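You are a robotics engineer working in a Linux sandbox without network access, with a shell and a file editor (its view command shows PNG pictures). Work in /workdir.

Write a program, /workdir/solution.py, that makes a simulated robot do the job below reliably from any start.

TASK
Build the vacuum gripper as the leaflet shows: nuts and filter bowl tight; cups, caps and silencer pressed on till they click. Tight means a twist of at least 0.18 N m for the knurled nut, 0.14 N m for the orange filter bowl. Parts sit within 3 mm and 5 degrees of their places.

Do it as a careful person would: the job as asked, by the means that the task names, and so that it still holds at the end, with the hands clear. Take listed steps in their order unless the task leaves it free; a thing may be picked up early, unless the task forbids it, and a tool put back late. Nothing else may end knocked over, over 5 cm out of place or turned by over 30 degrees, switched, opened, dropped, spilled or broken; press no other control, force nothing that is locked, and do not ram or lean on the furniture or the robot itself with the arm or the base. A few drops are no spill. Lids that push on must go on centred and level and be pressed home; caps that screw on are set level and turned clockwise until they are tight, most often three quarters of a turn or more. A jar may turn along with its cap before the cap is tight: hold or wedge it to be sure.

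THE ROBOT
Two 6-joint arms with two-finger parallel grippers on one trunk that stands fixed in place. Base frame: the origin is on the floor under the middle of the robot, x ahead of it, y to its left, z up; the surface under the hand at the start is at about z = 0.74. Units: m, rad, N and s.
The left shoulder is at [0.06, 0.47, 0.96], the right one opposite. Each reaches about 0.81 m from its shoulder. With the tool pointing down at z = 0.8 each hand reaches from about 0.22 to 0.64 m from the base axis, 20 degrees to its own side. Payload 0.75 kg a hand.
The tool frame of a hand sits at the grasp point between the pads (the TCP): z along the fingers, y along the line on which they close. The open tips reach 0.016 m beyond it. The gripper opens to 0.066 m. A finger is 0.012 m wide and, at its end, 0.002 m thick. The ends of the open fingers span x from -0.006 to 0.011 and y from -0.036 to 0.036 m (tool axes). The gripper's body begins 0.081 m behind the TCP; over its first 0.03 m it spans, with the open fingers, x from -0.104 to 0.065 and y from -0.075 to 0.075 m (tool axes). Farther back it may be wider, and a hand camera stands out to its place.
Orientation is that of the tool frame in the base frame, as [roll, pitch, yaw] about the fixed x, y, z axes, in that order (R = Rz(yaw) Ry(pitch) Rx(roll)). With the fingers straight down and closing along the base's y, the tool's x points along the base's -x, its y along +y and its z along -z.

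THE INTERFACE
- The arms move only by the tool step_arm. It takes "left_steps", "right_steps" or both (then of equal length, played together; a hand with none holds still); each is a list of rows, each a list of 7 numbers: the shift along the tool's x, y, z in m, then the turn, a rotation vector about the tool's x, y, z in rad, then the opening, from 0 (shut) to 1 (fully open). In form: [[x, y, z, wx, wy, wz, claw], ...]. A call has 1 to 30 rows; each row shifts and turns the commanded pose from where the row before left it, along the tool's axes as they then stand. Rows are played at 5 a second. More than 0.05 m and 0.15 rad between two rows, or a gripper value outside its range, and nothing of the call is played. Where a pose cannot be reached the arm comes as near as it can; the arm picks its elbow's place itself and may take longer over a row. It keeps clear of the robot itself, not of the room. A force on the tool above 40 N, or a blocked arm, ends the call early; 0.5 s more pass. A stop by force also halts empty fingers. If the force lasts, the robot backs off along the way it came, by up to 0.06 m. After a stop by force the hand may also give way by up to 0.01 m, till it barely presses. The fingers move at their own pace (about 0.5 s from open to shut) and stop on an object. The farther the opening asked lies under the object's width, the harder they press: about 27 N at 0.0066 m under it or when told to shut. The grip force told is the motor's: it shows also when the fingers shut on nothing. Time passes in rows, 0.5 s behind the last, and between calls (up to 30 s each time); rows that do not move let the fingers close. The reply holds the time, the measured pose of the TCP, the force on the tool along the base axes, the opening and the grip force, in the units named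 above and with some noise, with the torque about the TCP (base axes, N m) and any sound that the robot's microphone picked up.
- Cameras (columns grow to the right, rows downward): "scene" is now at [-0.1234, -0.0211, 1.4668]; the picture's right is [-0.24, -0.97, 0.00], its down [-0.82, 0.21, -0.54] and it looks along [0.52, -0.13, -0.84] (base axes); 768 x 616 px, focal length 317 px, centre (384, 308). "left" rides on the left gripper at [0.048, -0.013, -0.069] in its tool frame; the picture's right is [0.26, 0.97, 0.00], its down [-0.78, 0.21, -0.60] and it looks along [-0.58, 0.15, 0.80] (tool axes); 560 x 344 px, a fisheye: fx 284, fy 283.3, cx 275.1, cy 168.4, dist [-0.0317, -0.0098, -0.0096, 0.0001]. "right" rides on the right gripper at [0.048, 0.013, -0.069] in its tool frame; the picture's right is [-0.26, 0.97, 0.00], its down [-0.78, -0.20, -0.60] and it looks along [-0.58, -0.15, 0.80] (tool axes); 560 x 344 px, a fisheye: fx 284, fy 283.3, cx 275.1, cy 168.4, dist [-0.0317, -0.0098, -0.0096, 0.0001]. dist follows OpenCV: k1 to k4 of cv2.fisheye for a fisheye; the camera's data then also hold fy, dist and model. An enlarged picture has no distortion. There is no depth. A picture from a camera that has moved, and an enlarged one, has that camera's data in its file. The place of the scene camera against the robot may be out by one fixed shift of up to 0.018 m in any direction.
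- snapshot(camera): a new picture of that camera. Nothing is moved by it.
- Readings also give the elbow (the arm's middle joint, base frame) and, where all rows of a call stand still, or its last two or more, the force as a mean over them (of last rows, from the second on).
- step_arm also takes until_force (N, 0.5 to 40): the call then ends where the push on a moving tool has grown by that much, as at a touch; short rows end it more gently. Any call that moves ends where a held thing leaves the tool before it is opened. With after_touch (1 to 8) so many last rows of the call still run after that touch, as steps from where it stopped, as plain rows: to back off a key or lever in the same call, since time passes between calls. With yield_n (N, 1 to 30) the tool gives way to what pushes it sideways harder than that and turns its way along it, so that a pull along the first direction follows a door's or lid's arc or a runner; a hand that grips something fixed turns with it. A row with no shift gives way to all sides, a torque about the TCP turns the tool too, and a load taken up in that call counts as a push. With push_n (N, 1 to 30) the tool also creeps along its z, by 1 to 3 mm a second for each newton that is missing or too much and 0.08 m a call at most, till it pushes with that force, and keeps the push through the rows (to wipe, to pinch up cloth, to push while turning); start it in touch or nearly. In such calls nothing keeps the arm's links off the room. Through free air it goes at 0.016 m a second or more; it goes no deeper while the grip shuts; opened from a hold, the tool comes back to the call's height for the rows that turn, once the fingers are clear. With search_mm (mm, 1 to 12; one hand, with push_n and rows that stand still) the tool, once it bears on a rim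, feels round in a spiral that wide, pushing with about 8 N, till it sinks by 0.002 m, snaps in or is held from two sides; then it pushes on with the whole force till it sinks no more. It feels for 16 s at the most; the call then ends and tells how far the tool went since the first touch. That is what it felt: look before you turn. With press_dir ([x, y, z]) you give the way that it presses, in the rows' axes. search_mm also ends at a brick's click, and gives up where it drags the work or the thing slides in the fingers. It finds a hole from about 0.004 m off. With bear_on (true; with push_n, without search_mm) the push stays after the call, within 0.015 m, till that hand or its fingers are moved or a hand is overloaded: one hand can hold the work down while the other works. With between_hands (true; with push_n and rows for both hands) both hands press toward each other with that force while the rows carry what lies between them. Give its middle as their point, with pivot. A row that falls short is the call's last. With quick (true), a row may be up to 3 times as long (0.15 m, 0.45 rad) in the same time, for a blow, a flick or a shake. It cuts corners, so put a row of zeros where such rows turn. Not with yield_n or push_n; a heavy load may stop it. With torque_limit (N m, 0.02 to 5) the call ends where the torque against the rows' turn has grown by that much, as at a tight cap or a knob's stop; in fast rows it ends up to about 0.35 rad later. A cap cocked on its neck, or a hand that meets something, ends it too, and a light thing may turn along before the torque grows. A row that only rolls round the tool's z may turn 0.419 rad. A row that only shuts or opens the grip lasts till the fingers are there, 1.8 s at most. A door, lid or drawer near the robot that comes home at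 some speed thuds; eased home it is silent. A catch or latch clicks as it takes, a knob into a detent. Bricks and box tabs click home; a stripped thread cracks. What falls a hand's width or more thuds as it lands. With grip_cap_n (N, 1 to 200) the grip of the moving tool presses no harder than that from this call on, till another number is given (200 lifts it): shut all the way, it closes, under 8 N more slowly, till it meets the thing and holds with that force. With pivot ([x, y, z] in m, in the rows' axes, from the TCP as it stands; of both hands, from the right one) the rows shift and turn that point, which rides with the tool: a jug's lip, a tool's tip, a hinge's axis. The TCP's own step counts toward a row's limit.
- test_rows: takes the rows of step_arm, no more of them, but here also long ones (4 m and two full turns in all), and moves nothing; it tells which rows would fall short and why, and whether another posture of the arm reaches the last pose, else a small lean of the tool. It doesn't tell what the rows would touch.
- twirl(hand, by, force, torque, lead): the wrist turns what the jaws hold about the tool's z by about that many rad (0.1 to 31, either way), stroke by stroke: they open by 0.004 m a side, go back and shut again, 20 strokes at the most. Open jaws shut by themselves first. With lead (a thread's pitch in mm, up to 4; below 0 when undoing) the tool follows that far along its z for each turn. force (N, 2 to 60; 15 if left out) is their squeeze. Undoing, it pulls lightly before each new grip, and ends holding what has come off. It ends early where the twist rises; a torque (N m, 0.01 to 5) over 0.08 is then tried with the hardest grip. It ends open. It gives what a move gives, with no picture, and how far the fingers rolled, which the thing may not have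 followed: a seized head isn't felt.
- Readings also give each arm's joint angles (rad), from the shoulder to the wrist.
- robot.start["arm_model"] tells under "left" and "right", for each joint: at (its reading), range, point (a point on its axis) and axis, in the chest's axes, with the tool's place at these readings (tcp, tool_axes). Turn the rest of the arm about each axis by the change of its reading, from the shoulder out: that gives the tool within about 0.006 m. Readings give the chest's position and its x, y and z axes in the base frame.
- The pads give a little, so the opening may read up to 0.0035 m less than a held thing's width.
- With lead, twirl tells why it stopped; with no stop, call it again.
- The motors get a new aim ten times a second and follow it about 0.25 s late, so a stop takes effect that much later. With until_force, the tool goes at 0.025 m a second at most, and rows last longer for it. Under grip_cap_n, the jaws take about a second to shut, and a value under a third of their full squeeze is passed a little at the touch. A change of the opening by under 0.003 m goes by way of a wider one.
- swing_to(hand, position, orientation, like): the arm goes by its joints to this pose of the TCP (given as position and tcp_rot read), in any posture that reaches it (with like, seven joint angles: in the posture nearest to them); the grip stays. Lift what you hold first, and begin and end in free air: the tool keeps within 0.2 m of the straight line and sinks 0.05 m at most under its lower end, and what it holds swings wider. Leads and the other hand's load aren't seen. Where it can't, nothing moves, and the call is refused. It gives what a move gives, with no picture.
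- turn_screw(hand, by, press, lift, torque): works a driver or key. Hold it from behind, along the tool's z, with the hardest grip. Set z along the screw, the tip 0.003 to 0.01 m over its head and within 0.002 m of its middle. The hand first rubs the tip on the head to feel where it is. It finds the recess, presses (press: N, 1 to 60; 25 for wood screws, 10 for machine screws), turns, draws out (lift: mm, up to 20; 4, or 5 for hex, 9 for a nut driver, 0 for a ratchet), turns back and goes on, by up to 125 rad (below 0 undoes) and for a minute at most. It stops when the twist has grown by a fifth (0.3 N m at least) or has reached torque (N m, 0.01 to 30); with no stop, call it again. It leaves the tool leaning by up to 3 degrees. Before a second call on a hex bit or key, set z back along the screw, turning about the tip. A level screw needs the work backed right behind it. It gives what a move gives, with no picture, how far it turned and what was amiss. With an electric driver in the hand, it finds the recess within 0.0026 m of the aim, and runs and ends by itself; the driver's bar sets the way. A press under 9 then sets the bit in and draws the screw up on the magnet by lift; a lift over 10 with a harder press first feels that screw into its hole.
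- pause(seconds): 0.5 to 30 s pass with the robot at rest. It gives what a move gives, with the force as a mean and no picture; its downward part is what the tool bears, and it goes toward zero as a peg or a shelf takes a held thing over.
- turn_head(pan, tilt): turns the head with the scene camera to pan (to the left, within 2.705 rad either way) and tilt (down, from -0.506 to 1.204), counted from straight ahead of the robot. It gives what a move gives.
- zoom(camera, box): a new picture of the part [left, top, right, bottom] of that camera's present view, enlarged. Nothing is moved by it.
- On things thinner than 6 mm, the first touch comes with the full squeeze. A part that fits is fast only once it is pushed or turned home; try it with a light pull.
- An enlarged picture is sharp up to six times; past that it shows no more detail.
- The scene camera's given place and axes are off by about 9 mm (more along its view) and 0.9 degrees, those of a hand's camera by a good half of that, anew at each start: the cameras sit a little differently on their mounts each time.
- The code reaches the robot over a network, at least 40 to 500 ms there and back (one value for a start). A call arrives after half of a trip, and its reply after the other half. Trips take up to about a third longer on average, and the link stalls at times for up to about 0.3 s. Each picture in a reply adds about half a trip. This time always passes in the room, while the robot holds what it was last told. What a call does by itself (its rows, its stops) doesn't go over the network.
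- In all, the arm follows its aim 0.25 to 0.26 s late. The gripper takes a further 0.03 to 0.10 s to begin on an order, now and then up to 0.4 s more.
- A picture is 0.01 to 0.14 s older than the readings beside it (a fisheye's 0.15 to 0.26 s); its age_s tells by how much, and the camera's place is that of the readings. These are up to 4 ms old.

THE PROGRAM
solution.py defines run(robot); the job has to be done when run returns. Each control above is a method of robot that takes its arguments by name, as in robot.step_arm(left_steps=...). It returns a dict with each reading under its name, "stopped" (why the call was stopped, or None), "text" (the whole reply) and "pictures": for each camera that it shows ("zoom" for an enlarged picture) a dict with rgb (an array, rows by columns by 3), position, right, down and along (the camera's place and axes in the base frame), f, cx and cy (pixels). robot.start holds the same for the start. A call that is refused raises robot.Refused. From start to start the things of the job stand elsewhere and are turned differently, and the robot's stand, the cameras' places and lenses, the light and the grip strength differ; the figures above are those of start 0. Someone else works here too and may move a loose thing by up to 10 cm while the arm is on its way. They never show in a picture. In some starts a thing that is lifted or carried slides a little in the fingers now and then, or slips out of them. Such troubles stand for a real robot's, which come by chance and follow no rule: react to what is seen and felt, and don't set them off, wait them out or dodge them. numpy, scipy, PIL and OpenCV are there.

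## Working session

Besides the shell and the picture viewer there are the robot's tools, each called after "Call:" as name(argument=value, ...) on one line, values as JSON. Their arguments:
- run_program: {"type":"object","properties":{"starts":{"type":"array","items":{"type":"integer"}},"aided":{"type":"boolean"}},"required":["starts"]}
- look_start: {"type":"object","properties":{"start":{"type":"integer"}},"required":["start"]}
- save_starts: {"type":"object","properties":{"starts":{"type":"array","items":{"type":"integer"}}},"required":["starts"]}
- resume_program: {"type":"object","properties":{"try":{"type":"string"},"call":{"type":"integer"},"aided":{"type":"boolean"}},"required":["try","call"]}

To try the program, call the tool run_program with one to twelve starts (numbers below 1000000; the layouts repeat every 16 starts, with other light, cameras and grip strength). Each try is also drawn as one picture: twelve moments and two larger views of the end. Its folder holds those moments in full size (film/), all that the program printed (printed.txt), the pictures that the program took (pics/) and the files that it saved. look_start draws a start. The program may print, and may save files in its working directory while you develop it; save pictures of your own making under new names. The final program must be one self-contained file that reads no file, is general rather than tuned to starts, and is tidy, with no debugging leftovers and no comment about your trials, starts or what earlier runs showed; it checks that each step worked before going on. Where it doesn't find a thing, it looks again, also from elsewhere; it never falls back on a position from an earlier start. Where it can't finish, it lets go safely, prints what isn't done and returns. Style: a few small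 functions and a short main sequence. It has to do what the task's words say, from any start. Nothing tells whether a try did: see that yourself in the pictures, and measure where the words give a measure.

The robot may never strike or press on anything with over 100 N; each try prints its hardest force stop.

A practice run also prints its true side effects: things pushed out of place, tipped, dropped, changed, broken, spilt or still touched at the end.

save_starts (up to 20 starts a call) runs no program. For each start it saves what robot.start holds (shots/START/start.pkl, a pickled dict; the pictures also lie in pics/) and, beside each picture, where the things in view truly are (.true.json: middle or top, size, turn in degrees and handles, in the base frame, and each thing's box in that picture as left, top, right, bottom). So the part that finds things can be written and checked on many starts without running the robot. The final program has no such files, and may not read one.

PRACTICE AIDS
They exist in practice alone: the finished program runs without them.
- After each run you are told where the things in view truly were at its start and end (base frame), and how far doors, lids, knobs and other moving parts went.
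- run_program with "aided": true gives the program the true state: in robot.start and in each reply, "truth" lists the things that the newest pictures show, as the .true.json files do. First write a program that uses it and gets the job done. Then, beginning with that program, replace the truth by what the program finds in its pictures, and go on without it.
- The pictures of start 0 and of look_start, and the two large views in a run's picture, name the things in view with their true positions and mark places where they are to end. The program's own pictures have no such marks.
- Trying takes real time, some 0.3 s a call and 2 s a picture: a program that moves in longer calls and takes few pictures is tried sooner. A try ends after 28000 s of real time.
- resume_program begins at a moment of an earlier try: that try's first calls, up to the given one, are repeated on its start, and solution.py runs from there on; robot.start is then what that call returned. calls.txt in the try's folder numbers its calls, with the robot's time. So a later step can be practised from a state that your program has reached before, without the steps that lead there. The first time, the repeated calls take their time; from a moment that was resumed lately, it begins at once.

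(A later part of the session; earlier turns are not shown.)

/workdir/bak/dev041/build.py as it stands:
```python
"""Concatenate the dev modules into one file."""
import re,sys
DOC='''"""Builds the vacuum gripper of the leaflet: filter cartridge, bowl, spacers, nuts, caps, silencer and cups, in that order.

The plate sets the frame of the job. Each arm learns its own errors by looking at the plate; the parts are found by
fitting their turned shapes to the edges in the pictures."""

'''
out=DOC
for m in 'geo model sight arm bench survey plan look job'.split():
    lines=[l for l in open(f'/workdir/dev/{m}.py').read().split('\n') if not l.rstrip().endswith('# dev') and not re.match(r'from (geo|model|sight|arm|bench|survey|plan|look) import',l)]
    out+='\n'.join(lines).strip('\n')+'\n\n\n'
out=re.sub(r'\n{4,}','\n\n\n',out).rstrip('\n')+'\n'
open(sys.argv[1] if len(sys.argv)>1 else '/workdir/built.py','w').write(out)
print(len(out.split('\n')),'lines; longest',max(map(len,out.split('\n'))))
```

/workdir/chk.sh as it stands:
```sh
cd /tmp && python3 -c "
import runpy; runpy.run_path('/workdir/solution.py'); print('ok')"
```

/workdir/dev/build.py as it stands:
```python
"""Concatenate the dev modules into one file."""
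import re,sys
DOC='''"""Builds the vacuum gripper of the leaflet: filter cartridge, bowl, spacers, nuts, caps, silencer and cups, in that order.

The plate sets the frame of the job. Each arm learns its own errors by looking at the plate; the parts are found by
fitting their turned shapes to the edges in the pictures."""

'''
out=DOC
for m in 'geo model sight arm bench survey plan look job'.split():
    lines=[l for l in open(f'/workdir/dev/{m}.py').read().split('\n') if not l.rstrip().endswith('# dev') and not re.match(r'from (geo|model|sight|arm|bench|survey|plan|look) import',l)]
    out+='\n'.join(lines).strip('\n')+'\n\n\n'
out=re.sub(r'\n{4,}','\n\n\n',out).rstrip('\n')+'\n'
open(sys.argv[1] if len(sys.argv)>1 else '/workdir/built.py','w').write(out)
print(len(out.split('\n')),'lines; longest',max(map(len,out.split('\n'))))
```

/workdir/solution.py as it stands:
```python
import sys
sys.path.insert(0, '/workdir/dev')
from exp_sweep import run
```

```bash
cd /workdir && python3 dev/build.py && python3 dev/lint.py && cp built.py solution.py && sh chk.sh; mkdir -p bak/dev042 && cp dev/*.py bak/dev042/ && cp built.py bak/dev042/built.py; wc solution.py; diff bak/dev037/built.py solution.py
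```

```text
1623 lines; longest 130
unused ['_', '__init__', 'run']
undefined set()
['    home. `colour` gives the ranges of log(red / green), log(blue / green) and log(green / the mat\'s green)."""', '    score, fits = np.tanh(np.log(outside / inside)).mean(1), []', '    r, g, b = np.moveaxis(np.log(rgb + 4.0), -1, 0)', '    return np.stack([r - g, b - g, g - np.log(MAT_COLOUR[1] + 4)], -1)']
161 functions
ok
 1622 10633 80730 solution.py
267a268
> GLARE = np.array([(-0.15, 0.03), (-0.1, 0.12), (0.38, 2)])
997a999,1004
> def coloured(colour, seen, odd):
>     """At half the picture's size, how well each pixel that stands out lies within these ranges of hue."""
>     beyond = np.maximum(colour[:, 0] - seen, seen - colour[:, 1]) / [0.08, 0.08, 0.15]
>     return cv2.resize(np.float32(odd * np.clip(1 - beyond.max(2), 0, 1)), None, fx=0.5, fy=0.5, interpolation=cv2.INTER_AREA)
> 
> 
999,1003c1006,1011
<     """The middles of the patches that are like this kind in colour and size, the clearest first, and how clear each is."""
<     beyond = np.maximum(kind.colour[:, 0] - seen, seen - kind.colour[:, 1]) / [0.08, 0.08, 0.15]
<     like = cv2.resize(np.float32(odd * np.clip(1 - beyond.max(2), 0, 1)), None, fx=0.5, fy=0.5, interpolation=cv2.INTER_AREA)
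<     size = 0.2 * kind.solid.reach * scale
<     peaks = cv2.GaussianBlur(like, (0, 0), size) - 1.5 * cv2.GaussianBlur(like, (0, 0), 3 * size)
---
>     """The middles of the patches that are like this kind in colour and size, the clearest first, and how clear each is.
>     The flat top of a nut may mirror a lamp, so glare that adjoins brass may count as brass."""
>     size, likes = 0.2 * kind.solid.reach * scale, [coloured(kind.colour, seen, odd)]
>     if kind is NUT:
>         likes.append(np.maximum(likes[0], coloured(GLARE, seen, odd) * (cv2.GaussianBlur(likes[0], (0, 0), size) > 0.03)))
>     peaks = np.max([cv2.GaussianBlur(like, (0, 0), size) - 1.5 * cv2.GaussianBlur(like, (0, 0), 3 * size) for like in likes], 0)
1020c1028,1030
<     for contrast, uv in patches[:len(seats) + 8]:
---
>     rays = [(contrast, eye[:3, :3] @ view.rays(uv)) for contrast, uv in patches if free(view.rays(uv)[None] * 0.3)[0]]
>     rays = [(contrast, ray) for contrast, ray in rays if bench.off_clutter(eye[:3, 3] + ray * (0.755 - eye[2, 3]) / ray[2]) > 0]
>     for contrast, ray in rays[:len(seats) + 8]:
1024,1029c1034,1037
<         ray = eye[:3, :3] @ view.rays(uv)
<         if free(view.rays(uv)[None] * 0.3)[0] and bench.off_clutter(eye[:3, 3] + ray * (0.755 - eye[2, 3]) / ray[2]) > 0:
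<             part, share = make_out(bench, view, eye, kind, ray, 0.5 * kind.solid.reach, 0.68, free)
<             if share and all(distance(part.middle, other) > kind.solid.reach for other in certain):
<                 missed = sum(distance(part.middle, miss) < 0.015 for miss in bench.misses)
<                 found.append((contrast + share - oddness(bench, part) - 0.2 * missed, part))
---
>         part, share = make_out(bench, view, eye, kind, ray, 0.5 * kind.solid.reach, 0.68, free)
>         if share and all(distance(part.middle, other) > kind.solid.reach for other in certain):
>             missed = sum(distance(part.middle, miss) < 0.015 for miss in bench.misses)
>             found.append((contrast + share - oddness(bench, part) - 0.2 * missed, part))
1033,1034c1041,1051
< def find_parts(bench, view, eye, free):
<     """Enter the parts that are still lacking and that the picture shows."""
---
> def enter_best(bench, found, least):
>     """Of the possible parts with at least this merit, enter the best that are still lacking."""
>     for merit, part in sorted(found, key=lambda one: -one[0]):
>         apart = (distance(part.middle, other.middle) > 0.7 * (part.kind.solid.reach + other.kind.solid.reach)
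>                  for other in bench.loose + [fitted for fitted in bench.fitted if fitted.kind is part.kind])
>         if merit > least and bench.lacks(part.kind) and all(apart):
>             bench.enter(part)
> 
> 
> def find_parts(bench, view, eye, free, least=0.7):
>     """Enter the parts that are still lacking and that the picture shows; give all the possible ones."""
1039,1043c1056,1057
<     for merit, part in sorted(found, key=lambda one: -one[0]):
<         apart = (distance(part.middle, other.middle) > 0.7 * (part.kind.solid.reach + other.kind.solid.reach)
<                  for other in bench.loose)
<         if merit > 0.7 and bench.lacks(part.kind) and all(apart):
<             bench.enter(part)
---
>     enter_best(bench, found, least)
>     return found
1250,1252c1264,1268
<     for x in (0.0, -0.25, 0.25, -0.1, 0.1, -0.4, 0.4):
<         if any(map(bench.lacks, KINDS)) and (arm := go_over(bench, apply(bench.plate, [x, 0, 0]), 0.22)):
<             find_parts(bench, arm.snapshot(), arm.eye, arm.sees)
---
>     possible = []
>     for x, y in itertools.product((0.0, -0.25, 0.25, -0.1, 0.1, -0.4, 0.4), (0, -0.16)):
>         if any(map(bench.lacks, KINDS)) and (arm := go_over(bench, apply(bench.plate, [x, y, 0]), 0.22)):
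>             possible += find_parts(bench, arm.snapshot(), arm.eye, arm.sees, least=1.0)
>     enter_best(bench, possible, 0.7)
```

Call:
run_program(starts=[75,48,49,52])

```text
start 75: the program ran to its end; ended at 2115 s after 1288 calls; force stops 0; side effects: none; picture: runs/043_start75/film.png
truly, at the start (base frame, m): blue spacer middle [0.306, 0.148, 0.756], turned -14.0 degrees; blue spacer middle [0.381, -0.172, 0.756], turned 38.0 degrees; blue spacer middle [0.407, 0.109, 0.756], turned -144.0 degrees; blue spacer middle [0.381, 0.276, 0.756], turned 155.0 degrees; filter cartridge middle [0.479, 0.227, 0.761], turned 167.0 degrees; knurled nut middle [0.296, -0.209, 0.754], turned -91.0 degrees; suction cup middle [0.588, -0.361, 0.761], turned -151.0 degrees; knurled nut middle [0.311, -0.016, 0.754], turned 120.0 degrees; suction cup middle [0.59, -0.216, 0.761], turned -47.0 degrees; knurled nut middle [0.53, 0.226, 0.754], turned 153.0 degrees; suction cup middle [0.329, -0.413, 0.761], turned 90.0 degrees; knurled nut middle [0.584, -0.006, 0.754], turned 94.0 degrees; suction cup middle [0.452, -0.348, 0.761], turned 37.0 degrees; red blanking cap middle [0.313, -0.12, 0.756], turned 173.0 degrees; red blanking cap middle [0.352, -0.025, 0.756], turned -9.0 degrees; orange filter bowl middle [0.452, 0.161, 0.764], turned 149.0 degrees
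truly, at the end (base frame, m): blue spacer middle [0.448, -0.194, 0.774], turned 12.0 degrees; blue spacer middle [0.523, -0.194, 0.774], turned -50.0 degrees; knurled nut middle [0.524, -0.045, 0.788], turned 12.0 degrees; suction cup middle [0.524, -0.045, 0.809], turned -99.0 degrees; knurled nut middle [0.523, -0.195, 0.788], turned 17.0 degrees; suction cup middle [0.448, -0.044, 0.809], turned 57.0 degrees; knurled nut middle [0.448, -0.044, 0.788], turned 49.0 degrees; suction cup middle [0.447, -0.194, 0.809], turned -21.0 degrees; knurled nut middle [0.447, -0.194, 0.788], turned 38.0 degrees; suction cup middle [0.523, -0.195, 0.809], turned -155.0 degrees; red blanking cap middle [0.53, -0.12, 0.778], turned -47.0 degrees; red blanking cap middle [0.442, -0.119, 0.778], turned -88.0 degrees; orange filter bowl middle [0.486, -0.091, 0.783], turned -110.0 degrees; bronze silencer middle [0.486, -0.149, 0.785], turned 83.0 degrees; address label middle [0.564, -0.62, 0.815], turned -90.0 degrees; brown mailer left inner wall middle [0.435, -0.756, 0.741], turned to 0.0 degrees (shut 90.0, open 0.0)
truly, parts that move: brown mailer left inner wall turns from 90 (shut) to 0 (open) degrees: 0 at the start, 0 to 0 on the way, 0 at the end
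Looking again, because the filter cartridge is not where it was.
Looking again, because the filter cartridge sits badly in the hand.
The vacuum gripper is built.

start 48: the program ran to its end; ended at 2348 s after 1395 calls; force stops 0; side effects: none; picture: runs/043_start48/film.png
truly, at the start (base frame, m): blue spacer middle [0.397, -0.184, 0.756], turned -95.0 degrees; blue spacer middle [0.534, 0.103, 0.756], turned 100.0 degrees; blue spacer middle [0.348, -0.136, 0.756], turned -96.0 degrees; blue spacer middle [0.462, 0.113, 0.756], turned 91.0 degrees; filter cartridge middle [0.435, 0.196, 0.761], turned 49.0 degrees; knurled nut middle [0.644, -0.121, 0.754], turned 6.0 degrees; suction cup middle [0.518, -0.355, 0.761], turned -37.0 degrees; knurled nut middle [0.635, -0.171, 0.754], turned -111.0 degrees; suction cup middle [0.387, -0.438, 0.761], turned 79.0 degrees; knurled nut middle [0.493, 0.214, 0.754], turned -129.0 degrees; suction cup middle [0.426, -0.091, 0.761], turned 129.0 degrees; knurled nut middle [0.371, -0.002, 0.754], turned -64.0 degrees; suction cup middle [0.674, -0.411, 0.753], turned 8.0 degrees; red blanking cap middle [0.448, -0.3, 0.756], turned 100.0 degrees; red blanking cap middle [0.399, -0.243, 0.756], turned 146.0 degrees; orange filter bowl middle [0.574, 0.178, 0.764], turned -97.0 degrees
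truly, at the end (base frame, m): blue spacer middle [0.574, -0.244, 0.774], turned -83.0 degrees; blue spacer middle [0.498, -0.244, 0.774], turned -73.0 degrees; blue spacer middle [0.574, -0.093, 0.774], turned 100.0 degrees; knurled nut middle [0.574, -0.094, 0.788], turned 37.0 degrees; suction cup middle [0.574, -0.244, 0.809], turned -29.0 degrees; knurled nut middle [0.498, -0.244, 0.788], turned 140.0 degrees; suction cup middle [0.498, -0.094, 0.809], turned -122.0 degrees; knurled nut middle [0.498, -0.094, 0.788], turned -43.0 degrees; suction cup middle [0.498, -0.244, 0.809], turned 39.0 degrees; knurled nut middle [0.574, -0.244, 0.788], turned 19.0 degrees; suction cup middle [0.574, -0.094, 0.809], turned 89.0 degrees; red blanking cap middle [0.492, -0.169, 0.778], turned -22.0 degrees; red blanking cap middle [0.58, -0.169, 0.778], turned -125.0 degrees; orange filter bowl middle [0.536, -0.141, 0.783], turned -142.0 degrees; bronze silencer middle [0.536, -0.199, 0.785], turned 60.0 degrees; address label middle [0.614, -0.67, 0.815], turned -90.0 degrees
The vacuum gripper is built.

start 49: the program ran to its end; ended at 2795 s after 1582 calls; force stops 0; side effects: none; picture: runs/043_start49/film.png
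truly, at the start (base frame, m): blue spacer middle [0.543, 0.237, 0.756], turned -100.0 degrees; blue spacer middle [0.583, 0.351, 0.756], turned 21.0 degrees; blue spacer middle [0.641, 0.26, 0.756], turned -7.0 degrees; blue spacer middle [0.67, 0.168, 0.749], turned 90.0 degrees; filter cartridge middle [0.443, 0.026, 0.761], turned -59.0 degrees; knurled nut middle [0.371, -0.099, 0.754], turned 131.0 degrees; suction cup middle [0.615, -0.356, 0.761], turned -71.0 degrees; knurled nut middle [0.495, 0.264, 0.754], turned 46.0 degrees; suction cup middle [0.647, -0.054, 0.761], turned 9.0 degrees; knurled nut middle [0.537, 0.169, 0.754], turned -164.0 degrees; suction cup middle [0.394, -0.031, 0.761], turned -110.0 degrees; knurled nut middle [0.348, 0.15, 0.754], turned 18.0 degrees; suction cup middle [0.421, -0.31, 0.761], turned 172.0 degrees; red blanking cap middle [0.428, -0.238, 0.756], turned -158.0 degrees; red blanking cap middle [0.384, 0.041, 0.756], turned -157.0 degrees; orange filter bowl middle [0.423, 0.32, 0.764], turned 146.0 degrees
truly, at the end (base frame, m): blue spacer middle [0.574, -0.094, 0.774], turned -151.0 degrees; blue spacer middle [0.498, -0.094, 0.774], turned -173.0 degrees; knurled nut middle [0.574, -0.094, 0.788], turned -27.0 degrees; suction cup middle [0.574, -0.094, 0.809], turned -12.0 degrees; knurled nut middle [0.498, 0.056, 0.788], turned 149.0 degrees; suction cup middle [0.498, -0.094, 0.809], turned -149.0 degrees; knurled nut middle [0.498, -0.094, 0.788], turned -107.0 degrees; suction cup middle [0.574, 0.056, 0.809], turned -164.0 degrees; knurled nut middle [0.574, 0.056, 0.788], turned 141.0 degrees; suction cup middle [0.498, 0.056, 0.809], turned -69.0 degrees; red blanking cap middle [0.58, -0.019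, 0.778], turned -10.0 degrees; red blanking cap middle [0.492, -0.019, 0.778], turned 170.0 degrees; orange filter bowl middle [0.536, 0.009, 0.783], turned -130.0 degrees; bronze silencer middle [0.536, -0.049, 0.785], turned 152.0 degrees; brown mailer left front ear middle [0.393, -0.733, 0.741], turned to -0.0 degrees (shut 90.0, open 0.0); brown mailer left inner wall middle [0.485, -0.656, 0.741], turned to 0.0 degrees (shut 90.0, open 0.0)
truly, parts that move: brown mailer left front ear turns from 90 (shut) to 0 (open) degrees: -0 at the start, -0 to -0 on the way, -0 at the end; brown mailer left inner wall turns from 90 (shut) to 0 (open) degrees: 0 at the start, 0 to 0 on the way, 0 at the end
The vacuum gripper is built.

start 52: the program ran to its end; ended at 2398 s after 1262 calls; force stops 0; side effects: none; picture: runs/043_start52/film.png
truly, at the start (base frame, m): blue spacer middle [0.598, 0.165, 0.756], turned -101.0 degrees; blue spacer middle [0.398, 0.206, 0.756], turned 87.0 degrees; blue spacer middle [0.374, -0.135, 0.756], turned -90.0 degrees; blue spacer middle [0.353, -0.305, 0.756], turned 58.0 degrees; filter cartridge middle [0.584, 0.129, 0.761], turned 115.0 degrees; knurled nut middle [0.333, -0.208, 0.754], turned -128.0 degrees; suction cup middle [0.528, -0.338, 0.761], turned 111.0 degrees; knurled nut middle [0.343, 0.035, 0.754], turned 178.0 degrees; suction cup middle [0.598, -0.427, 0.761], turned -111.0 degrees; knurled nut middle [0.342, 0.182, 0.754], turned -141.0 degrees; suction cup middle [0.414, -0.5, 0.761], turned -10.0 degrees; knurled nut middle [0.515, 0.174, 0.754], turned 140.0 degrees; suction cup middle [0.402, -0.409, 0.761], turned -101.0 degrees; red blanking cap middle [0.456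, -0.443, 0.756], turned 161.0 degrees; red blanking cap middle [0.572, -0.169, 0.756], turned -151.0 degrees; orange filter bowl middle [0.325, -0.101, 0.764], turned -15.0 degrees
truly, at the end (base frame, m): blue spacer middle [0.448, -0.243, 0.774], turned -176.0 degrees; blue spacer middle [0.524, -0.244, 0.774], turned 178.0 degrees; knurled nut middle [0.524, -0.244, 0.788], turned 172.0 degrees; suction cup middle [0.448, -0.094, 0.809], turned -76.0 degrees; knurled nut middle [0.524, -0.094, 0.788], turned 58.0 degrees; suction cup middle [0.524, -0.244, 0.809], turned -24.0 degrees; knurled nut middle [0.448, -0.094, 0.788], turned 89.0 degrees; suction cup middle [0.524, -0.094, 0.809], turned 92.0 degrees; knurled nut middle [0.448, -0.244, 0.788], turned -17.0 degrees; suction cup middle [0.448, -0.244, 0.809], turned 79.0 degrees; red blanking cap middle [0.53, -0.169, 0.778], turned -21.0 degrees; red blanking cap middle [0.442, -0.169, 0.778], turned -76.0 degrees; orange filter bowl middle [0.486, -0.141, 0.783], turned -96.0 degrees; bronze silencer middle [0.486, -0.199, 0.785], turned 21.0 degrees; address label middle [0.564, -0.67, 0.815], turned -90.0 degrees; brown mailer left inner wall middle [0.435, -0.806, 0.741], turned to 0.0 degrees (shut 90.0, open 0.0)
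truly, parts that move: brown mailer left inner wall turns from 90 (shut) to 0 (open) degrees: 0 at the start, 0 to 0 on the way, 0 at the end
The vacuum gripper is built.
```

```bash
cd /workdir && python3 dev/ends.py /tmp/x.png runs/043_start*; cat runs/043_start*/printed.txt | tail -20
```

```text
The vacuum gripper is built.
The vacuum gripper is built.
The vacuum gripper is built.
Looking again, because the filter cartridge is not where it was.
Looking again, because the filter cartridge sits badly in the hand.
The vacuum gripper is built.
```

View /tmp/x.png

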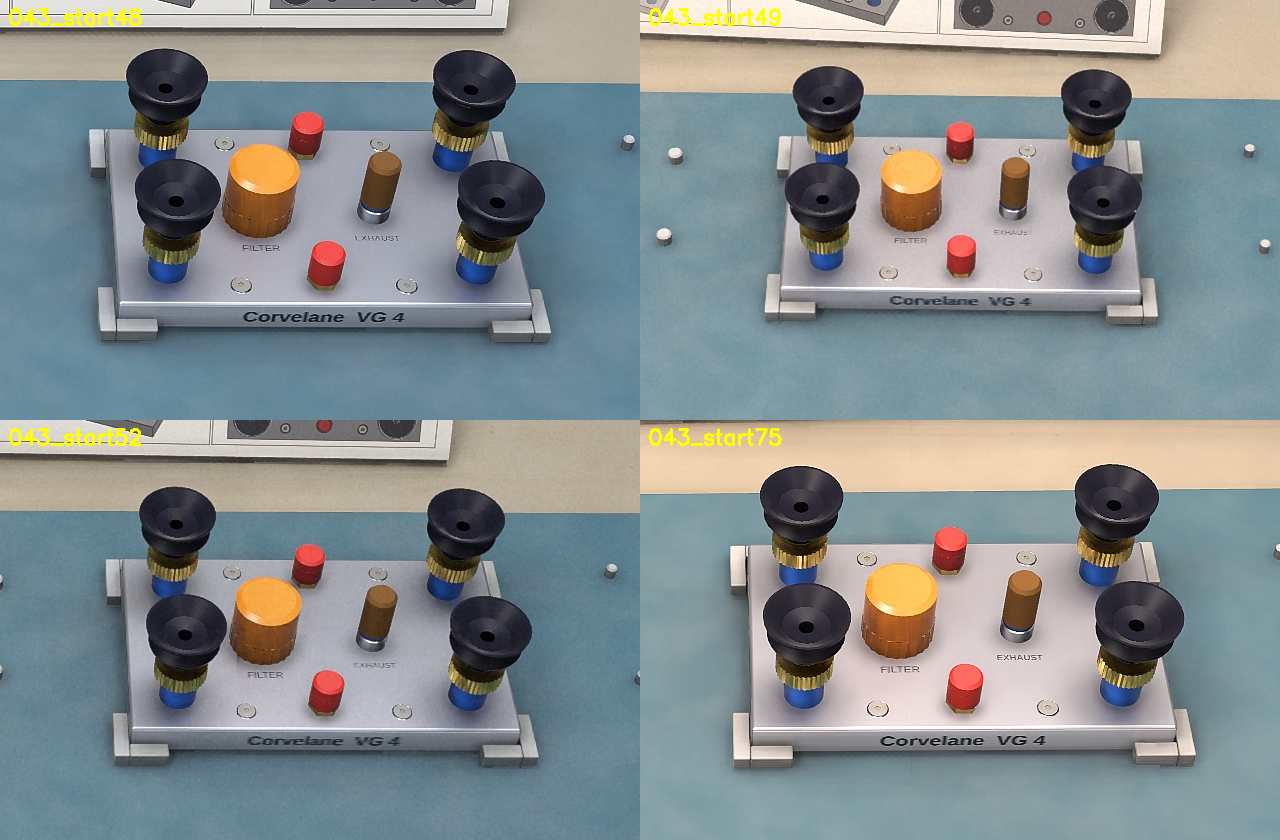

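Call:
run_program(starts=[53,71,78,74])

```text
start 53: the program ran to its end; ended at 2056 s after 1241 calls; force stops 0; side effects: none; picture: runs/044_start53/film.png
truly, at the start (base frame, m): blue spacer middle [0.501, 0.278, 0.756], turned -105.0 degrees; blue spacer middle [0.454, 0.011, 0.756], turned -175.0 degrees; blue spacer middle [0.387, 0.263, 0.756], turned -84.0 degrees; blue spacer middle [0.611, 0.164, 0.748], turned -49.0 degrees; filter cartridge middle [0.446, 0.264, 0.761], turned -82.0 degrees; knurled nut middle [0.579, 0.11, 0.754], turned 75.0 degrees; suction cup middle [0.523, -0.307, 0.761], turned -112.0 degrees; knurled nut middle [0.479, 0.131, 0.754], turned 158.0 degrees; suction cup middle [0.43, -0.466, 0.761], turned -127.0 degrees; knurled nut middle [0.293, 0.101, 0.754], turned -175.0 degrees; suction cup middle [0.346, -0.046, 0.761], turned 153.0 degrees; knurled nut middle [0.594, -0.064, 0.754], turned 142.0 degrees; suction cup middle [0.69, -0.409, 0.753], turned 71.0 degrees; red blanking cap middle [0.419, -0.382, 0.756], turned -159.0 degrees; red blanking cap middle [0.353, -0.137, 0.756], turned -81.0 degrees; orange filter bowl middle [0.4, 0.158, 0.764], turned -38.0 degrees
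truly, at the end (base frame, m): blue spacer middle [0.524, -0.044, 0.774], turned 85.0 degrees; blue spacer middle [0.524, -0.194, 0.774], turned 36.0 degrees; blue spacer middle [0.448, -0.044, 0.774], turned 63.0 degrees; blue spacer middle [0.447, -0.194, 0.774], turned -110.0 degrees; knurled nut middle [0.524, -0.044, 0.788], turned -13.0 degrees; suction cup middle [0.447, -0.194, 0.809], turned -167.0 degrees; knurled nut middle [0.448, -0.044, 0.788], turned 178.0 degrees; suction cup middle [0.448, -0.044, 0.809], turned -37.0 degrees; knurled nut middle [0.523, -0.194, 0.788], turned 150.0 degrees; suction cup middle [0.523, -0.194, 0.809], turned 75.0 degrees; knurled nut middle [0.447, -0.194, 0.788], turned -11.0 degrees; suction cup middle [0.524, -0.044, 0.809], turned 102.0 degrees; red blanking cap middle [0.53, -0.119, 0.778], turned 23.0 degrees; red blanking cap middle [0.442, -0.119, 0.778], turned 23.0 degrees; orange filter bowl middle [0.486, -0.091, 0.783], turned 45.0 degrees; bronze silencer middle [0.486, -0.149, 0.785], turned 25.0 degrees
Looking again, because the fingers met something on their way down.
The vacuum gripper is built.

start 71: the program ran to its end; ended at 2036 s after 1234 calls; force stops 0; side effects: none; picture: runs/044_start71/film.png
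truly, at the start (base frame, m): blue spacer middle [0.434, 0.114, 0.756], turned -177.0 degrees; blue spacer middle [0.543, -0.172, 0.756], turned -176.0 degrees; blue spacer middle [0.283, -0.089, 0.756], turned 176.0 degrees; blue spacer middle [0.418, 0.258, 0.756], turned -38.0 degrees; filter cartridge middle [0.277, 0.062, 0.761], turned -60.0 degrees; knurled nut middle [0.286, 0.3, 0.754], turned 154.0 degrees; suction cup middle [0.278, 0.013, 0.761], turned -154.0 degrees; knurled nut middle [0.557, 0.132, 0.75], turned -3.0 degrees; suction cup middle [0.429, -0.169, 0.761], turned 38.0 degrees; knurled nut middle [0.344, 0.097, 0.754], turned -2.0 degrees; suction cup middle [0.338, -0.14, 0.761], turned 12.0 degrees; knurled nut middle [0.549, 0.022, 0.754], turned -114.0 degrees; suction cup middle [0.375, -0.325, 0.761], turned -118.0 degrees; red blanking cap middle [0.487, -0.316, 0.756], turned -3.0 degrees; red blanking cap middle [0.559, -0.029, 0.748], turned -158.0 degrees; orange filter bowl middle [0.528, 0.29, 0.764], turned -101.0 degrees
truly, at the end (base frame, m): blue spacer middle [0.474, 0.055, 0.774], turned 74.0 degrees; blue spacer middle [0.474, -0.095, 0.774], turned 85.0 degrees; knurled nut middle [0.398, 0.055, 0.788], turned 68.0 degrees; suction cup middle [0.474, -0.095, 0.809], turned 125.0 degrees; knurled nut middle [0.398, -0.095, 0.788], turned -36.0 degrees; suction cup middle [0.398, -0.095, 0.809], turned -111.0 degrees; knurled nut middle [0.474, 0.055, 0.788], turned 137.0 degrees; suction cup middle [0.398, 0.055, 0.809], turned 72.0 degrees; knurled nut middle [0.474, -0.095, 0.788], turned 122.0 degrees; suction cup middle [0.474, 0.055, 0.809], turned 11.0 degrees; red blanking cap middle [0.48, -0.02, 0.778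], turned -98.0 degrees; red blanking cap middle [0.392, -0.02, 0.778], turned -147.0 degrees; orange filter bowl middle [0.436, 0.008, 0.783], turned -60.0 degrees; bronze silencer middle [0.436, -0.05, 0.785], turned 38.0 degrees; brown mailer left inner wall middle [0.385, -0.656, 0.741], turned to 0.0 degrees (shut 90.0, open 0.0); address label middle [0.514, -0.52, 0.815], turned -90.0 degrees
truly, parts that move: brown mailer left inner wall turns from 90 (shut) to 0 (open) degrees: 0 at the start, 0 to 0 on the way, 0 at the end
The vacuum gripper is built.

start 78: the program ran to its end; ended at 2293 s after 1278 calls; force stops 0; side effects: none; picture: runs/044_start78/film.png
truly, at the start (base frame, m): blue spacer middle [0.289, 0.248, 0.756], turned 10.0 degrees; blue spacer middle [0.355, 0.29, 0.756], turned 26.0 degrees; blue spacer middle [0.383, 0.227, 0.756], turned -75.0 degrees; blue spacer middle [0.575, -0.004, 0.756], turned 20.0 degrees; filter cartridge middle [0.478, 0.314, 0.761], turned 103.0 degrees; knurled nut middle [0.427, 0.22, 0.754], turned -23.0 degrees; suction cup middle [0.594, 0.07, 0.761], turned 151.0 degrees; knurled nut middle [0.425, 0.295, 0.754], turned 20.0 degrees; suction cup middle [0.536, -0.207, 0.761], turned -165.0 degrees; knurled nut middle [0.318, 0.024, 0.754], turned -1.0 degrees; suction cup middle [0.391, -0.407, 0.761], turned -117.0 degrees; knurled nut middle [0.365, 0.053, 0.754], turned -147.0 degrees; suction cup middle [0.381, -0.147, 0.761], turned -8.0 degrees; red blanking cap middle [0.453, -0.312, 0.756], turned -171.0 degrees; red blanking cap middle [0.459, -0.343, 0.756], turned 101.0 degrees; orange filter bowl middle [0.545, 0.313, 0.764], turned -143.0 degrees
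truly, at the end (base frame, m): blue spacer middle [0.448, 0.006, 0.774], turned 180.0 degrees; blue spacer middle [0.525, 0.006, 0.774], turned 31.0 degrees; knurled nut middle [0.524, 0.006, 0.788], turned -168.0 degrees; suction cup middle [0.448, 0.006, 0.809], turned 113.0 degrees; knurled nut middle [0.448, 0.006, 0.788], turned -152.0 degrees; suction cup middle [0.448, -0.144, 0.809], turned 137.0 degrees; knurled nut middle [0.524, -0.144, 0.788], turned -106.0 degrees; suction cup middle [0.524, 0.006, 0.809], turned 19.0 degrees; knurled nut middle [0.448, -0.144, 0.788], turned -179.0 degrees; suction cup middle [0.524, -0.144, 0.809], turned 66.0 degrees; red blanking cap middle [0.53, -0.069, 0.778], turned -56.0 degrees; red blanking cap middle [0.442, -0.069, 0.778], turned 31.0 degrees; orange filter bowl middle [0.486, -0.041, 0.783], turned -52.0 degrees; bronze silencer middle [0.486, -0.099, 0.785], turned -17.0 degrees; brown mailer left inner wall middle [0.435, -0.706, 0.741], turned to 0.0 degrees (shut 90.0, open 0.0); address label middle [0.564, -0.57, 0.815], turned -90.0 degrees
truly, parts that move: brown mailer left inner wall turns from 90 (shut) to 0 (open) degrees: 0 at the start, 0 to 0 on the way, 0 at the end
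The vacuum gripper is built.

start 74: the program ran to its end; ended at 2022 s after 1265 calls; force stops 0; side effects: none; picture: runs/044_start74/film.png
truly, at the start (base frame, m): blue spacer middle [0.385, -0.026, 0.756], turned 87.0 degrees; blue spacer middle [0.641, 0.225, 0.748], turned -62.0 degrees; blue spacer middle [0.395, 0.027, 0.756], turned 146.0 degrees; blue spacer middle [0.443, 0.209, 0.756], turned -168.0 degrees; filter cartridge middle [0.499, 0.167, 0.761], turned 104.0 degrees; knurled nut middle [0.336, -0.078, 0.754], turned 86.0 degrees; suction cup middle [0.577, -0.246, 0.761], turned -131.0 degrees; knurled nut middle [0.322, 0.232, 0.754], turned 13.0 degrees; suction cup middle [0.616, -0.336, 0.753], turned -10.0 degrees; knurled nut middle [0.584, 0.201, 0.754], turned -91.0 degrees; suction cup middle [0.34, -0.318, 0.761], turned -21.0 degrees; knurled nut middle [0.403, 0.257, 0.754], turned -155.0 degrees; suction cup middle [0.432, -0.277, 0.761], turned 10.0 degrees; red blanking cap middle [0.33, -0.012, 0.756], turned 118.0 degrees; red blanking cap middle [0.614, -0.172, 0.748], turned 90.0 degrees; orange filter bowl middle [0.474, 0.359, 0.757], turned -3.0 degrees
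truly, at the end (base frame, m): blue spacer middle [0.524, -0.145, 0.774], turned -29.0 degrees; blue spacer middle [0.449, 0.006, 0.774], turned 136.0 degrees; knurled nut middle [0.524, -0.145, 0.788], turned 149.0 degrees; suction cup middle [0.448, -0.145, 0.809], turned 174.0 degrees; knurled nut middle [0.524, 0.005, 0.788], turned 147.0 degrees; suction cup middle [0.448, 0.005, 0.809], turned 80.0 degrees; knurled nut middle [0.448, -0.145, 0.788], turned 159.0 degrees; suction cup middle [0.524, 0.005, 0.809], turned 119.0 degrees; knurled nut middle [0.448, 0.005, 0.788], turned -55.0 degrees; suction cup middle [0.524, -0.145, 0.809], turned 15.0 degrees; red blanking cap middle [0.53, -0.07, 0.778], turned 81.0 degrees; red blanking cap middle [0.442, -0.07, 0.778], turned 40.0 degrees; orange filter bowl middle [0.486, -0.042, 0.783], turned -118.0 degrees; bronze silencer middle [0.486, -0.1, 0.785], turned -38.0 degrees; brown mailer left inner wall middle [0.435, -0.706, 0.741], turned to 0.0 degrees (shut 90.0, open 0.0); brown mailer left front ear middle [0.344, -0.782, 0.741], turned to -0.0 degrees (shut 90.0, open 0.0)
truly, parts that move: brown mailer left inner wall turns from 90 (shut) to 0 (open) degrees: 0 at the start, 0 to 0 on the way, 0 at the end; brown mailer left front ear turns from 90 (shut) to 0 (open) degrees: -0 at the start, -0 to -0 on the way, -0 at the end
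The vacuum gripper is built.
```

```bash
cd /workdir && python3 dev/ends.py /tmp/x.png runs/044_start*; tail -n 20 runs/044_start*/printed.txt; for d in runs/043_start* runs/044_start*; do echo $d $(grep -ci "thud" $d/calls.txt) $(grep -ci "crack" $d/calls.txt) $(grep -ci "click" $d/calls.txt); done; head -c 600 runs/044_start53/calls.txt
```

```text
==> runs/044_start53/printed.txt <==
Looking again, because the fingers met something on their way down.
The vacuum gripper is built.

==> runs/044_start71/printed.txt <==
The vacuum gripper is built.

==> runs/044_start74/printed.txt <==
The vacuum gripper is built.

==> runs/044_start78/printed.txt <==
The vacuum gripper is built.
runs/043_start48 0 0 0
runs/043_start49 0 0 0
runs/043_start52 0 0 0
runs/043_start75 0 0 0
runs/044_start53 0 0 0
runs/044_start71 0 0 0
runs/044_start74 0 0 0
runs/044_start78 0 0 0
1 2.5 s swing_to
2 3.6 s step_arm
3 4.5 s step_arm
4 4.7 s zoom
5 7.0 s swing_to
6 8.1 s step_arm
7 9.1 s step_arm
8 9.2 s zoom
9 10.9 s turn_head
10 11.1 s snapshot
11 11.6 s zoom
12 17.1 s step_arm
13 18.0 s step_arm
14 18.2 s snapshot
15 22.5 s step_arm
16 23.4 s step_arm
17 23.6 s snapshot
18 27.5 s step_arm
19 28.5 s step_arm
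20 28.6 s snapshot
21 33.3 s step_arm
22 34.3 s step_arm
23 34.5 s snapshot
24 41.6 s step_arm
25 46.0 s step_arm
26 46.9 s step_arm
27 47.0 s snapshot
28 52.0 s step_arm
29 52.9 s step_arm
30 53.1 s snapshot
31 58.7 s step_arm
32 59.6 s swing_to
33 66.4 s step_arm
3
```

View /tmp/x.png

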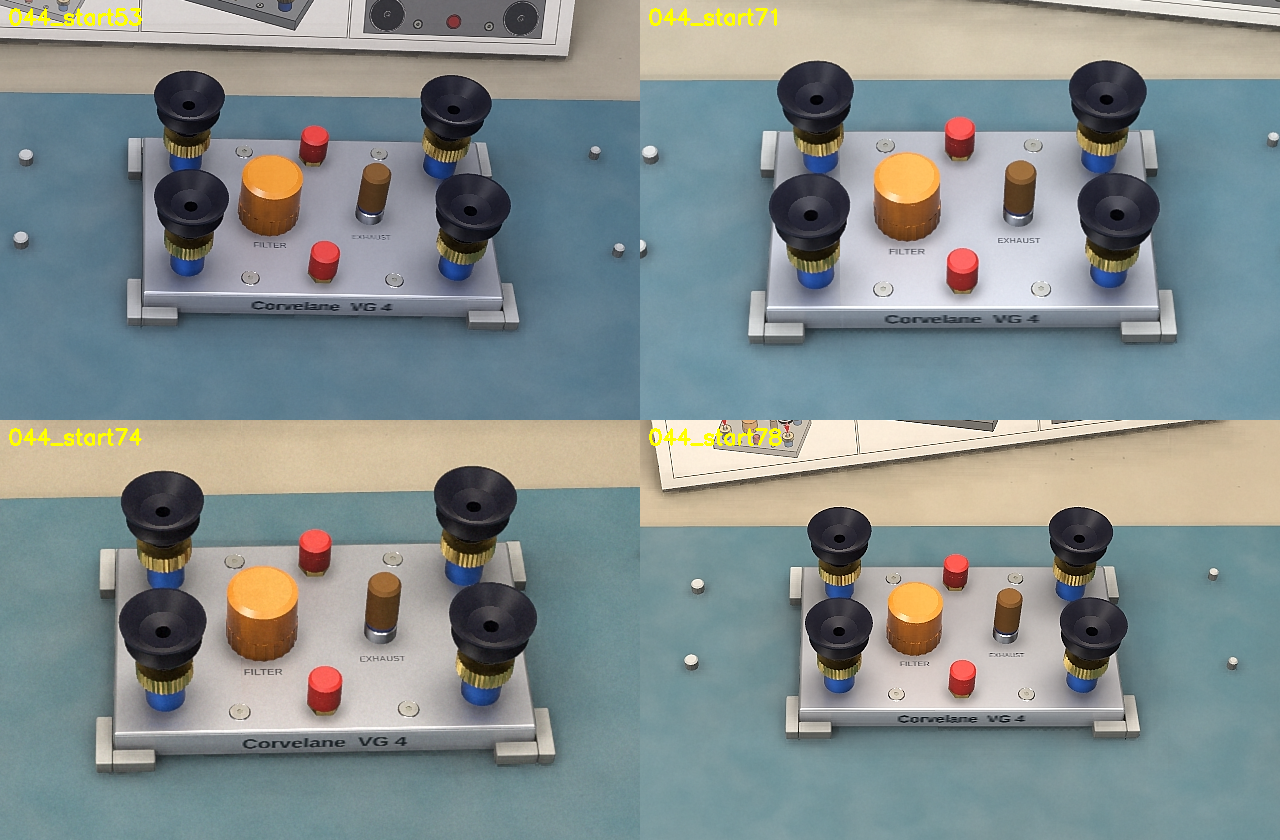

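Call:
run_program(starts=[70,79,67,72])

```text
start 70: the program ran to its end; ended at 2307 s after 1291 calls; force stops 0; side effects: none; picture: runs/045_start70/film.png
truly, at the start (base frame, m): blue spacer middle [0.558, 0.31, 0.756], turned 39.0 degrees; blue spacer middle [0.398, 0.192, 0.756], turned -45.0 degrees; blue spacer middle [0.583, 0.237, 0.756], turned 1.0 degrees; blue spacer middle [0.474, 0.305, 0.756], turned 143.0 degrees; filter cartridge middle [0.568, 0.275, 0.761], turned -72.0 degrees; knurled nut middle [0.524, 0.251, 0.754], turned 37.0 degrees; suction cup middle [0.528, -0.254, 0.761], turned 178.0 degrees; knurled nut middle [0.333, -0.06, 0.754], turned 22.0 degrees; suction cup middle [0.616, -0.338, 0.754], turned 115.0 degrees; knurled nut middle [0.355, 0.036, 0.754], turned -178.0 degrees; suction cup middle [0.427, -0.368, 0.761], turned 24.0 degrees; knurled nut middle [0.342, 0.178, 0.754], turned 73.0 degrees; suction cup middle [0.375, -0.213, 0.761], turned 101.0 degrees; red blanking cap middle [0.543, -0.356, 0.756], turned -143.0 degrees; red blanking cap middle [0.291, -0.063, 0.756], turned -85.0 degrees; orange filter bowl middle [0.324, 0.091, 0.764], turned 8.0 degrees
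truly, at the end (base frame, m): blue spacer middle [0.525, -0.144, 0.774], turned -50.0 degrees; blue spacer middle [0.448, 0.005, 0.774], turned 118.0 degrees; blue spacer middle [0.524, 0.005, 0.774], turned 47.0 degrees; blue spacer middle [0.449, -0.145, 0.774], turned -8.0 degrees; knurled nut middle [0.448, 0.005, 0.788], turned 150.0 degrees; suction cup middle [0.449, -0.145, 0.809], turned 127.0 degrees; knurled nut middle [0.525, -0.145, 0.788], turned -105.0 degrees; suction cup middle [0.448, 0.005, 0.809], turned 107.0 degrees; knurled nut middle [0.449, -0.145, 0.788], turned -47.0 degrees; suction cup middle [0.524, 0.005, 0.809], turned 161.0 degrees; knurled nut middle [0.524, 0.005, 0.788], turned -166.0 degrees; suction cup middle [0.525, -0.145, 0.809], turned -163.0 degrees; red blanking cap middle [0.442, -0.07, 0.778], turned -174.0 degrees; red blanking cap middle [0.53, -0.07, 0.778], turned 148.0 degrees; orange filter bowl middle [0.486, -0.042, 0.783], turned -58.0 degrees; bronze silencer middle [0.486, -0.1, 0.785], turned 125.0 degrees
The vacuum gripper is built.

start 79: the program ran to its end; ended at 2073 s after 1205 calls; force stops 0; side effects: none; picture: runs/045_start79/film.png
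truly, at the start (base frame, m): blue spacer middle [0.583, 0.184, 0.756], turned 0.0 degrees; blue spacer middle [0.374, 0.155, 0.756], turned 127.0 degrees; blue spacer middle [0.465, 0.369, 0.756], turned 120.0 degrees; blue spacer middle [0.309, 0.243, 0.756], turned -49.0 degrees; filter cartridge middle [0.515, 0.403, 0.761], turned 26.0 degrees; knurled nut middle [0.419, 0.435, 0.751], turned 110.0 degrees; suction cup middle [0.579, -0.307, 0.761], turned -94.0 degrees; knurled nut middle [0.46, 0.32, 0.754], turned 96.0 degrees; suction cup middle [0.322, -0.098, 0.761], turned 92.0 degrees; knurled nut middle [0.329, 0.029, 0.754], turned -128.0 degrees; suction cup middle [0.317, 0.113, 0.761], turned -20.0 degrees; knurled nut middle [0.303, 0.325, 0.754], turned 167.0 degrees; suction cup middle [0.398, -0.283, 0.761], turned 107.0 degrees; red blanking cap middle [0.436, -0.141, 0.756], turned -113.0 degrees; red blanking cap middle [0.368, 0.106, 0.756], turned 10.0 degrees; orange filter bowl middle [0.682, 0.314, 0.756], turned 113.0 degrees
truly, at the end (base frame, m): blue spacer middle [0.524, 0.105, 0.774], turned -59.0 degrees; blue spacer middle [0.448, 0.105, 0.774], turned -142.0 degrees; knurled nut middle [0.524, 0.105, 0.788], turned -93.0 degrees; suction cup middle [0.524, -0.045, 0.809], turned -5.0 degrees; knurled nut middle [0.448, 0.105, 0.788], turned 145.0 degrees; suction cup middle [0.448, 0.105, 0.809], turned -146.0 degrees; knurled nut middle [0.524, -0.045, 0.788], turned 137.0 degrees; suction cup middle [0.524, 0.105, 0.809], turned -38.0 degrees; knurled nut middle [0.448, -0.045, 0.788], turned -135.0 degrees; suction cup middle [0.448, -0.045, 0.809], turned 176.0 degrees; red blanking cap middle [0.442, 0.03, 0.778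], turned 85.0 degrees; red blanking cap middle [0.53, 0.03, 0.778], turned -34.0 degrees; orange filter bowl middle [0.486, 0.058, 0.783], turned 179.0 degrees; bronze silencer middle [0.486, 0.0, 0.785], turned -174.0 degrees; brown mailer left front ear middle [0.343, -0.683, 0.741], turned to -0.0 degrees (shut 90.0, open 0.0); brown mailer left inner wall middle [0.435, -0.606, 0.741], turned to 0.0 degrees (shut 90.0, open 0.0)
truly, parts that move: brown mailer left front ear turns from 90 (shut) to 0 (open) degrees: -0 at the start, -0 to -0 on the way, -0 at the end; brown mailer left inner wall turns from 90 (shut) to 0 (open) degrees: 0 at the start, 0 to 0 on the way, 0 at the end
The vacuum gripper is built.

start 67: the program ran to its end; ended at 2192 s after 1282 calls; force stops 0; side effects: none; picture: runs/045_start67/film.png
truly, at the start (base frame, m): blue spacer middle [0.571, 0.33, 0.756], turned -23.0 degrees; blue spacer middle [0.594, -0.112, 0.756], turned -11.0 degrees; blue spacer middle [0.329, 0.196, 0.756], turned 8.0 degrees; blue spacer middle [0.33, 0.065, 0.756], turned -48.0 degrees; filter cartridge middle [0.504, 0.342, 0.761], turned 41.0 degrees; knurled nut middle [0.553, 0.243, 0.754], turned 34.0 degrees; suction cup middle [0.378, -0.1, 0.761], turned -156.0 degrees; knurled nut middle [0.392, 0.081, 0.754], turned 55.0 degrees; suction cup middle [0.462, -0.263, 0.761], turned 62.0 degrees; knurled nut middle [0.563, 0.114, 0.754], turned -150.0 degrees; suction cup middle [0.453, -0.327, 0.761], turned 1.0 degrees; knurled nut middle [0.332, 0.341, 0.754], turned 66.0 degrees; suction cup middle [0.312, -0.167, 0.761], turned 147.0 degrees; red blanking cap middle [0.597, -0.044, 0.756], turned -106.0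 degrees; red blanking cap middle [0.497, -0.363, 0.756], turned -8.0 degrees; orange filter bowl middle [0.349, 0.279, 0.764], turned -134.0 degrees
truly, at the end (base frame, m): blue spacer middle [0.525, 0.056, 0.774], turned -135.0 degrees; blue spacer middle [0.449, -0.094, 0.774], turned -80.0 degrees; blue spacer middle [0.449, 0.056, 0.774], turned -31.0 degrees; knurled nut middle [0.449, 0.056, 0.788], turned -168.0 degrees; suction cup middle [0.525, -0.094, 0.809], turned -93.0 degrees; knurled nut middle [0.525, -0.094, 0.788], turned -38.0 degrees; suction cup middle [0.449, 0.056, 0.809], turned -173.0 degrees; knurled nut middle [0.449, -0.094, 0.788], turned -130.0 degrees; suction cup middle [0.449, -0.094, 0.809], turned 24.0 degrees; knurled nut middle [0.525, 0.056, 0.788], turned 156.0 degrees; suction cup middle [0.525, 0.056, 0.809], turned 143.0 degrees; red blanking cap middle [0.443, -0.019, 0.778], turned -68.0 degrees; red blanking cap middle [0.531, -0.019, 0.778], turned -88.0 degrees; orange filter bowl middle [0.487, 0.009, 0.783], turned -74.0 degrees; bronze silencer middle [0.487, -0.049, 0.785], turned -174.0 degrees; brown mailer left front ear middle [0.344, -0.732, 0.741], turned to -0.0 degrees (shut 90.0, open 0.0)
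truly, parts that move: brown mailer left front ear turns from 90 (shut) to 0 (open) degrees: -0 at the start, -0 to -0 on the way, -0 at the end
Looking again, because the fingers missed the nut.
The vacuum gripper is built.

start 72: the program ran to its end; ended at 2088 s after 1263 calls; force stops 0; side effects: none; picture: runs/045_start72/film.png
truly, at the start (base frame, m): blue spacer middle [0.439, 0.327, 0.756], turned -26.0 degrees; blue spacer middle [0.518, 0.316, 0.756], turned 71.0 degrees; blue spacer middle [0.346, 0.126, 0.756], turned 132.0 degrees; blue spacer middle [0.414, 0.096, 0.756], turned 81.0 degrees; filter cartridge middle [0.302, 0.114, 0.761], turned 118.0 degrees; knurled nut middle [0.366, -0.126, 0.754], turned 35.0 degrees; suction cup middle [0.303, -0.118, 0.761], turned 55.0 degrees; knurled nut middle [0.413, 0.218, 0.754], turned 146.0 degrees; suction cup middle [0.412, -0.301, 0.761], turned 159.0 degrees; knurled nut middle [0.297, 0.015, 0.754], turned -39.0 degrees; suction cup middle [0.579, -0.121, 0.761], turned -88.0 degrees; knurled nut middle [0.459, 0.266, 0.754], turned 85.0 degrees; suction cup middle [0.582, -0.312, 0.761], turned -23.0 degrees; red blanking cap middle [0.436, 0.051, 0.756], turned -97.0 degrees; red blanking cap middle [0.331, -0.177, 0.756], turned -102.0 degrees; orange filter bowl middle [0.371, -0.065, 0.764], turned -26.0 degrees
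truly, at the end (base frame, m): blue spacer middle [0.523, 0.006, 0.774], turned 165.0 degrees; blue spacer middle [0.448, 0.005, 0.774], turned 60.0 degrees; blue spacer middle [0.448, -0.145, 0.774], turned 42.0 degrees; blue spacer middle [0.524, -0.145, 0.774], turned -6.0 degrees; knurled nut middle [0.524, -0.144, 0.788], turned 95.0 degrees; suction cup middle [0.524, 0.006, 0.809], turned 38.0 degrees; knurled nut middle [0.448, 0.005, 0.788], turned -94.0 degrees; suction cup middle [0.448, -0.145, 0.809], turned -118.0 degrees; knurled nut middle [0.448, -0.145, 0.788], turned 14.0 degrees; suction cup middle [0.448, 0.005, 0.809], turned -34.0 degrees; knurled nut middle [0.524, 0.006, 0.788], turned -159.0 degrees; suction cup middle [0.524, -0.144, 0.809], turned 79.0 degrees; red blanking cap middle [0.442, -0.07, 0.778], turned -56.0 degrees; red blanking cap middle [0.53, -0.069, 0.778], turned 177.0 degrees; orange filter bowl middle [0.486, -0.042, 0.783], turned -120.0 degrees; bronze silencer middle [0.486, -0.1, 0.785], turned -73.0 degrees
Looking again, because the nut is not where it was.
The vacuum gripper is built.
```

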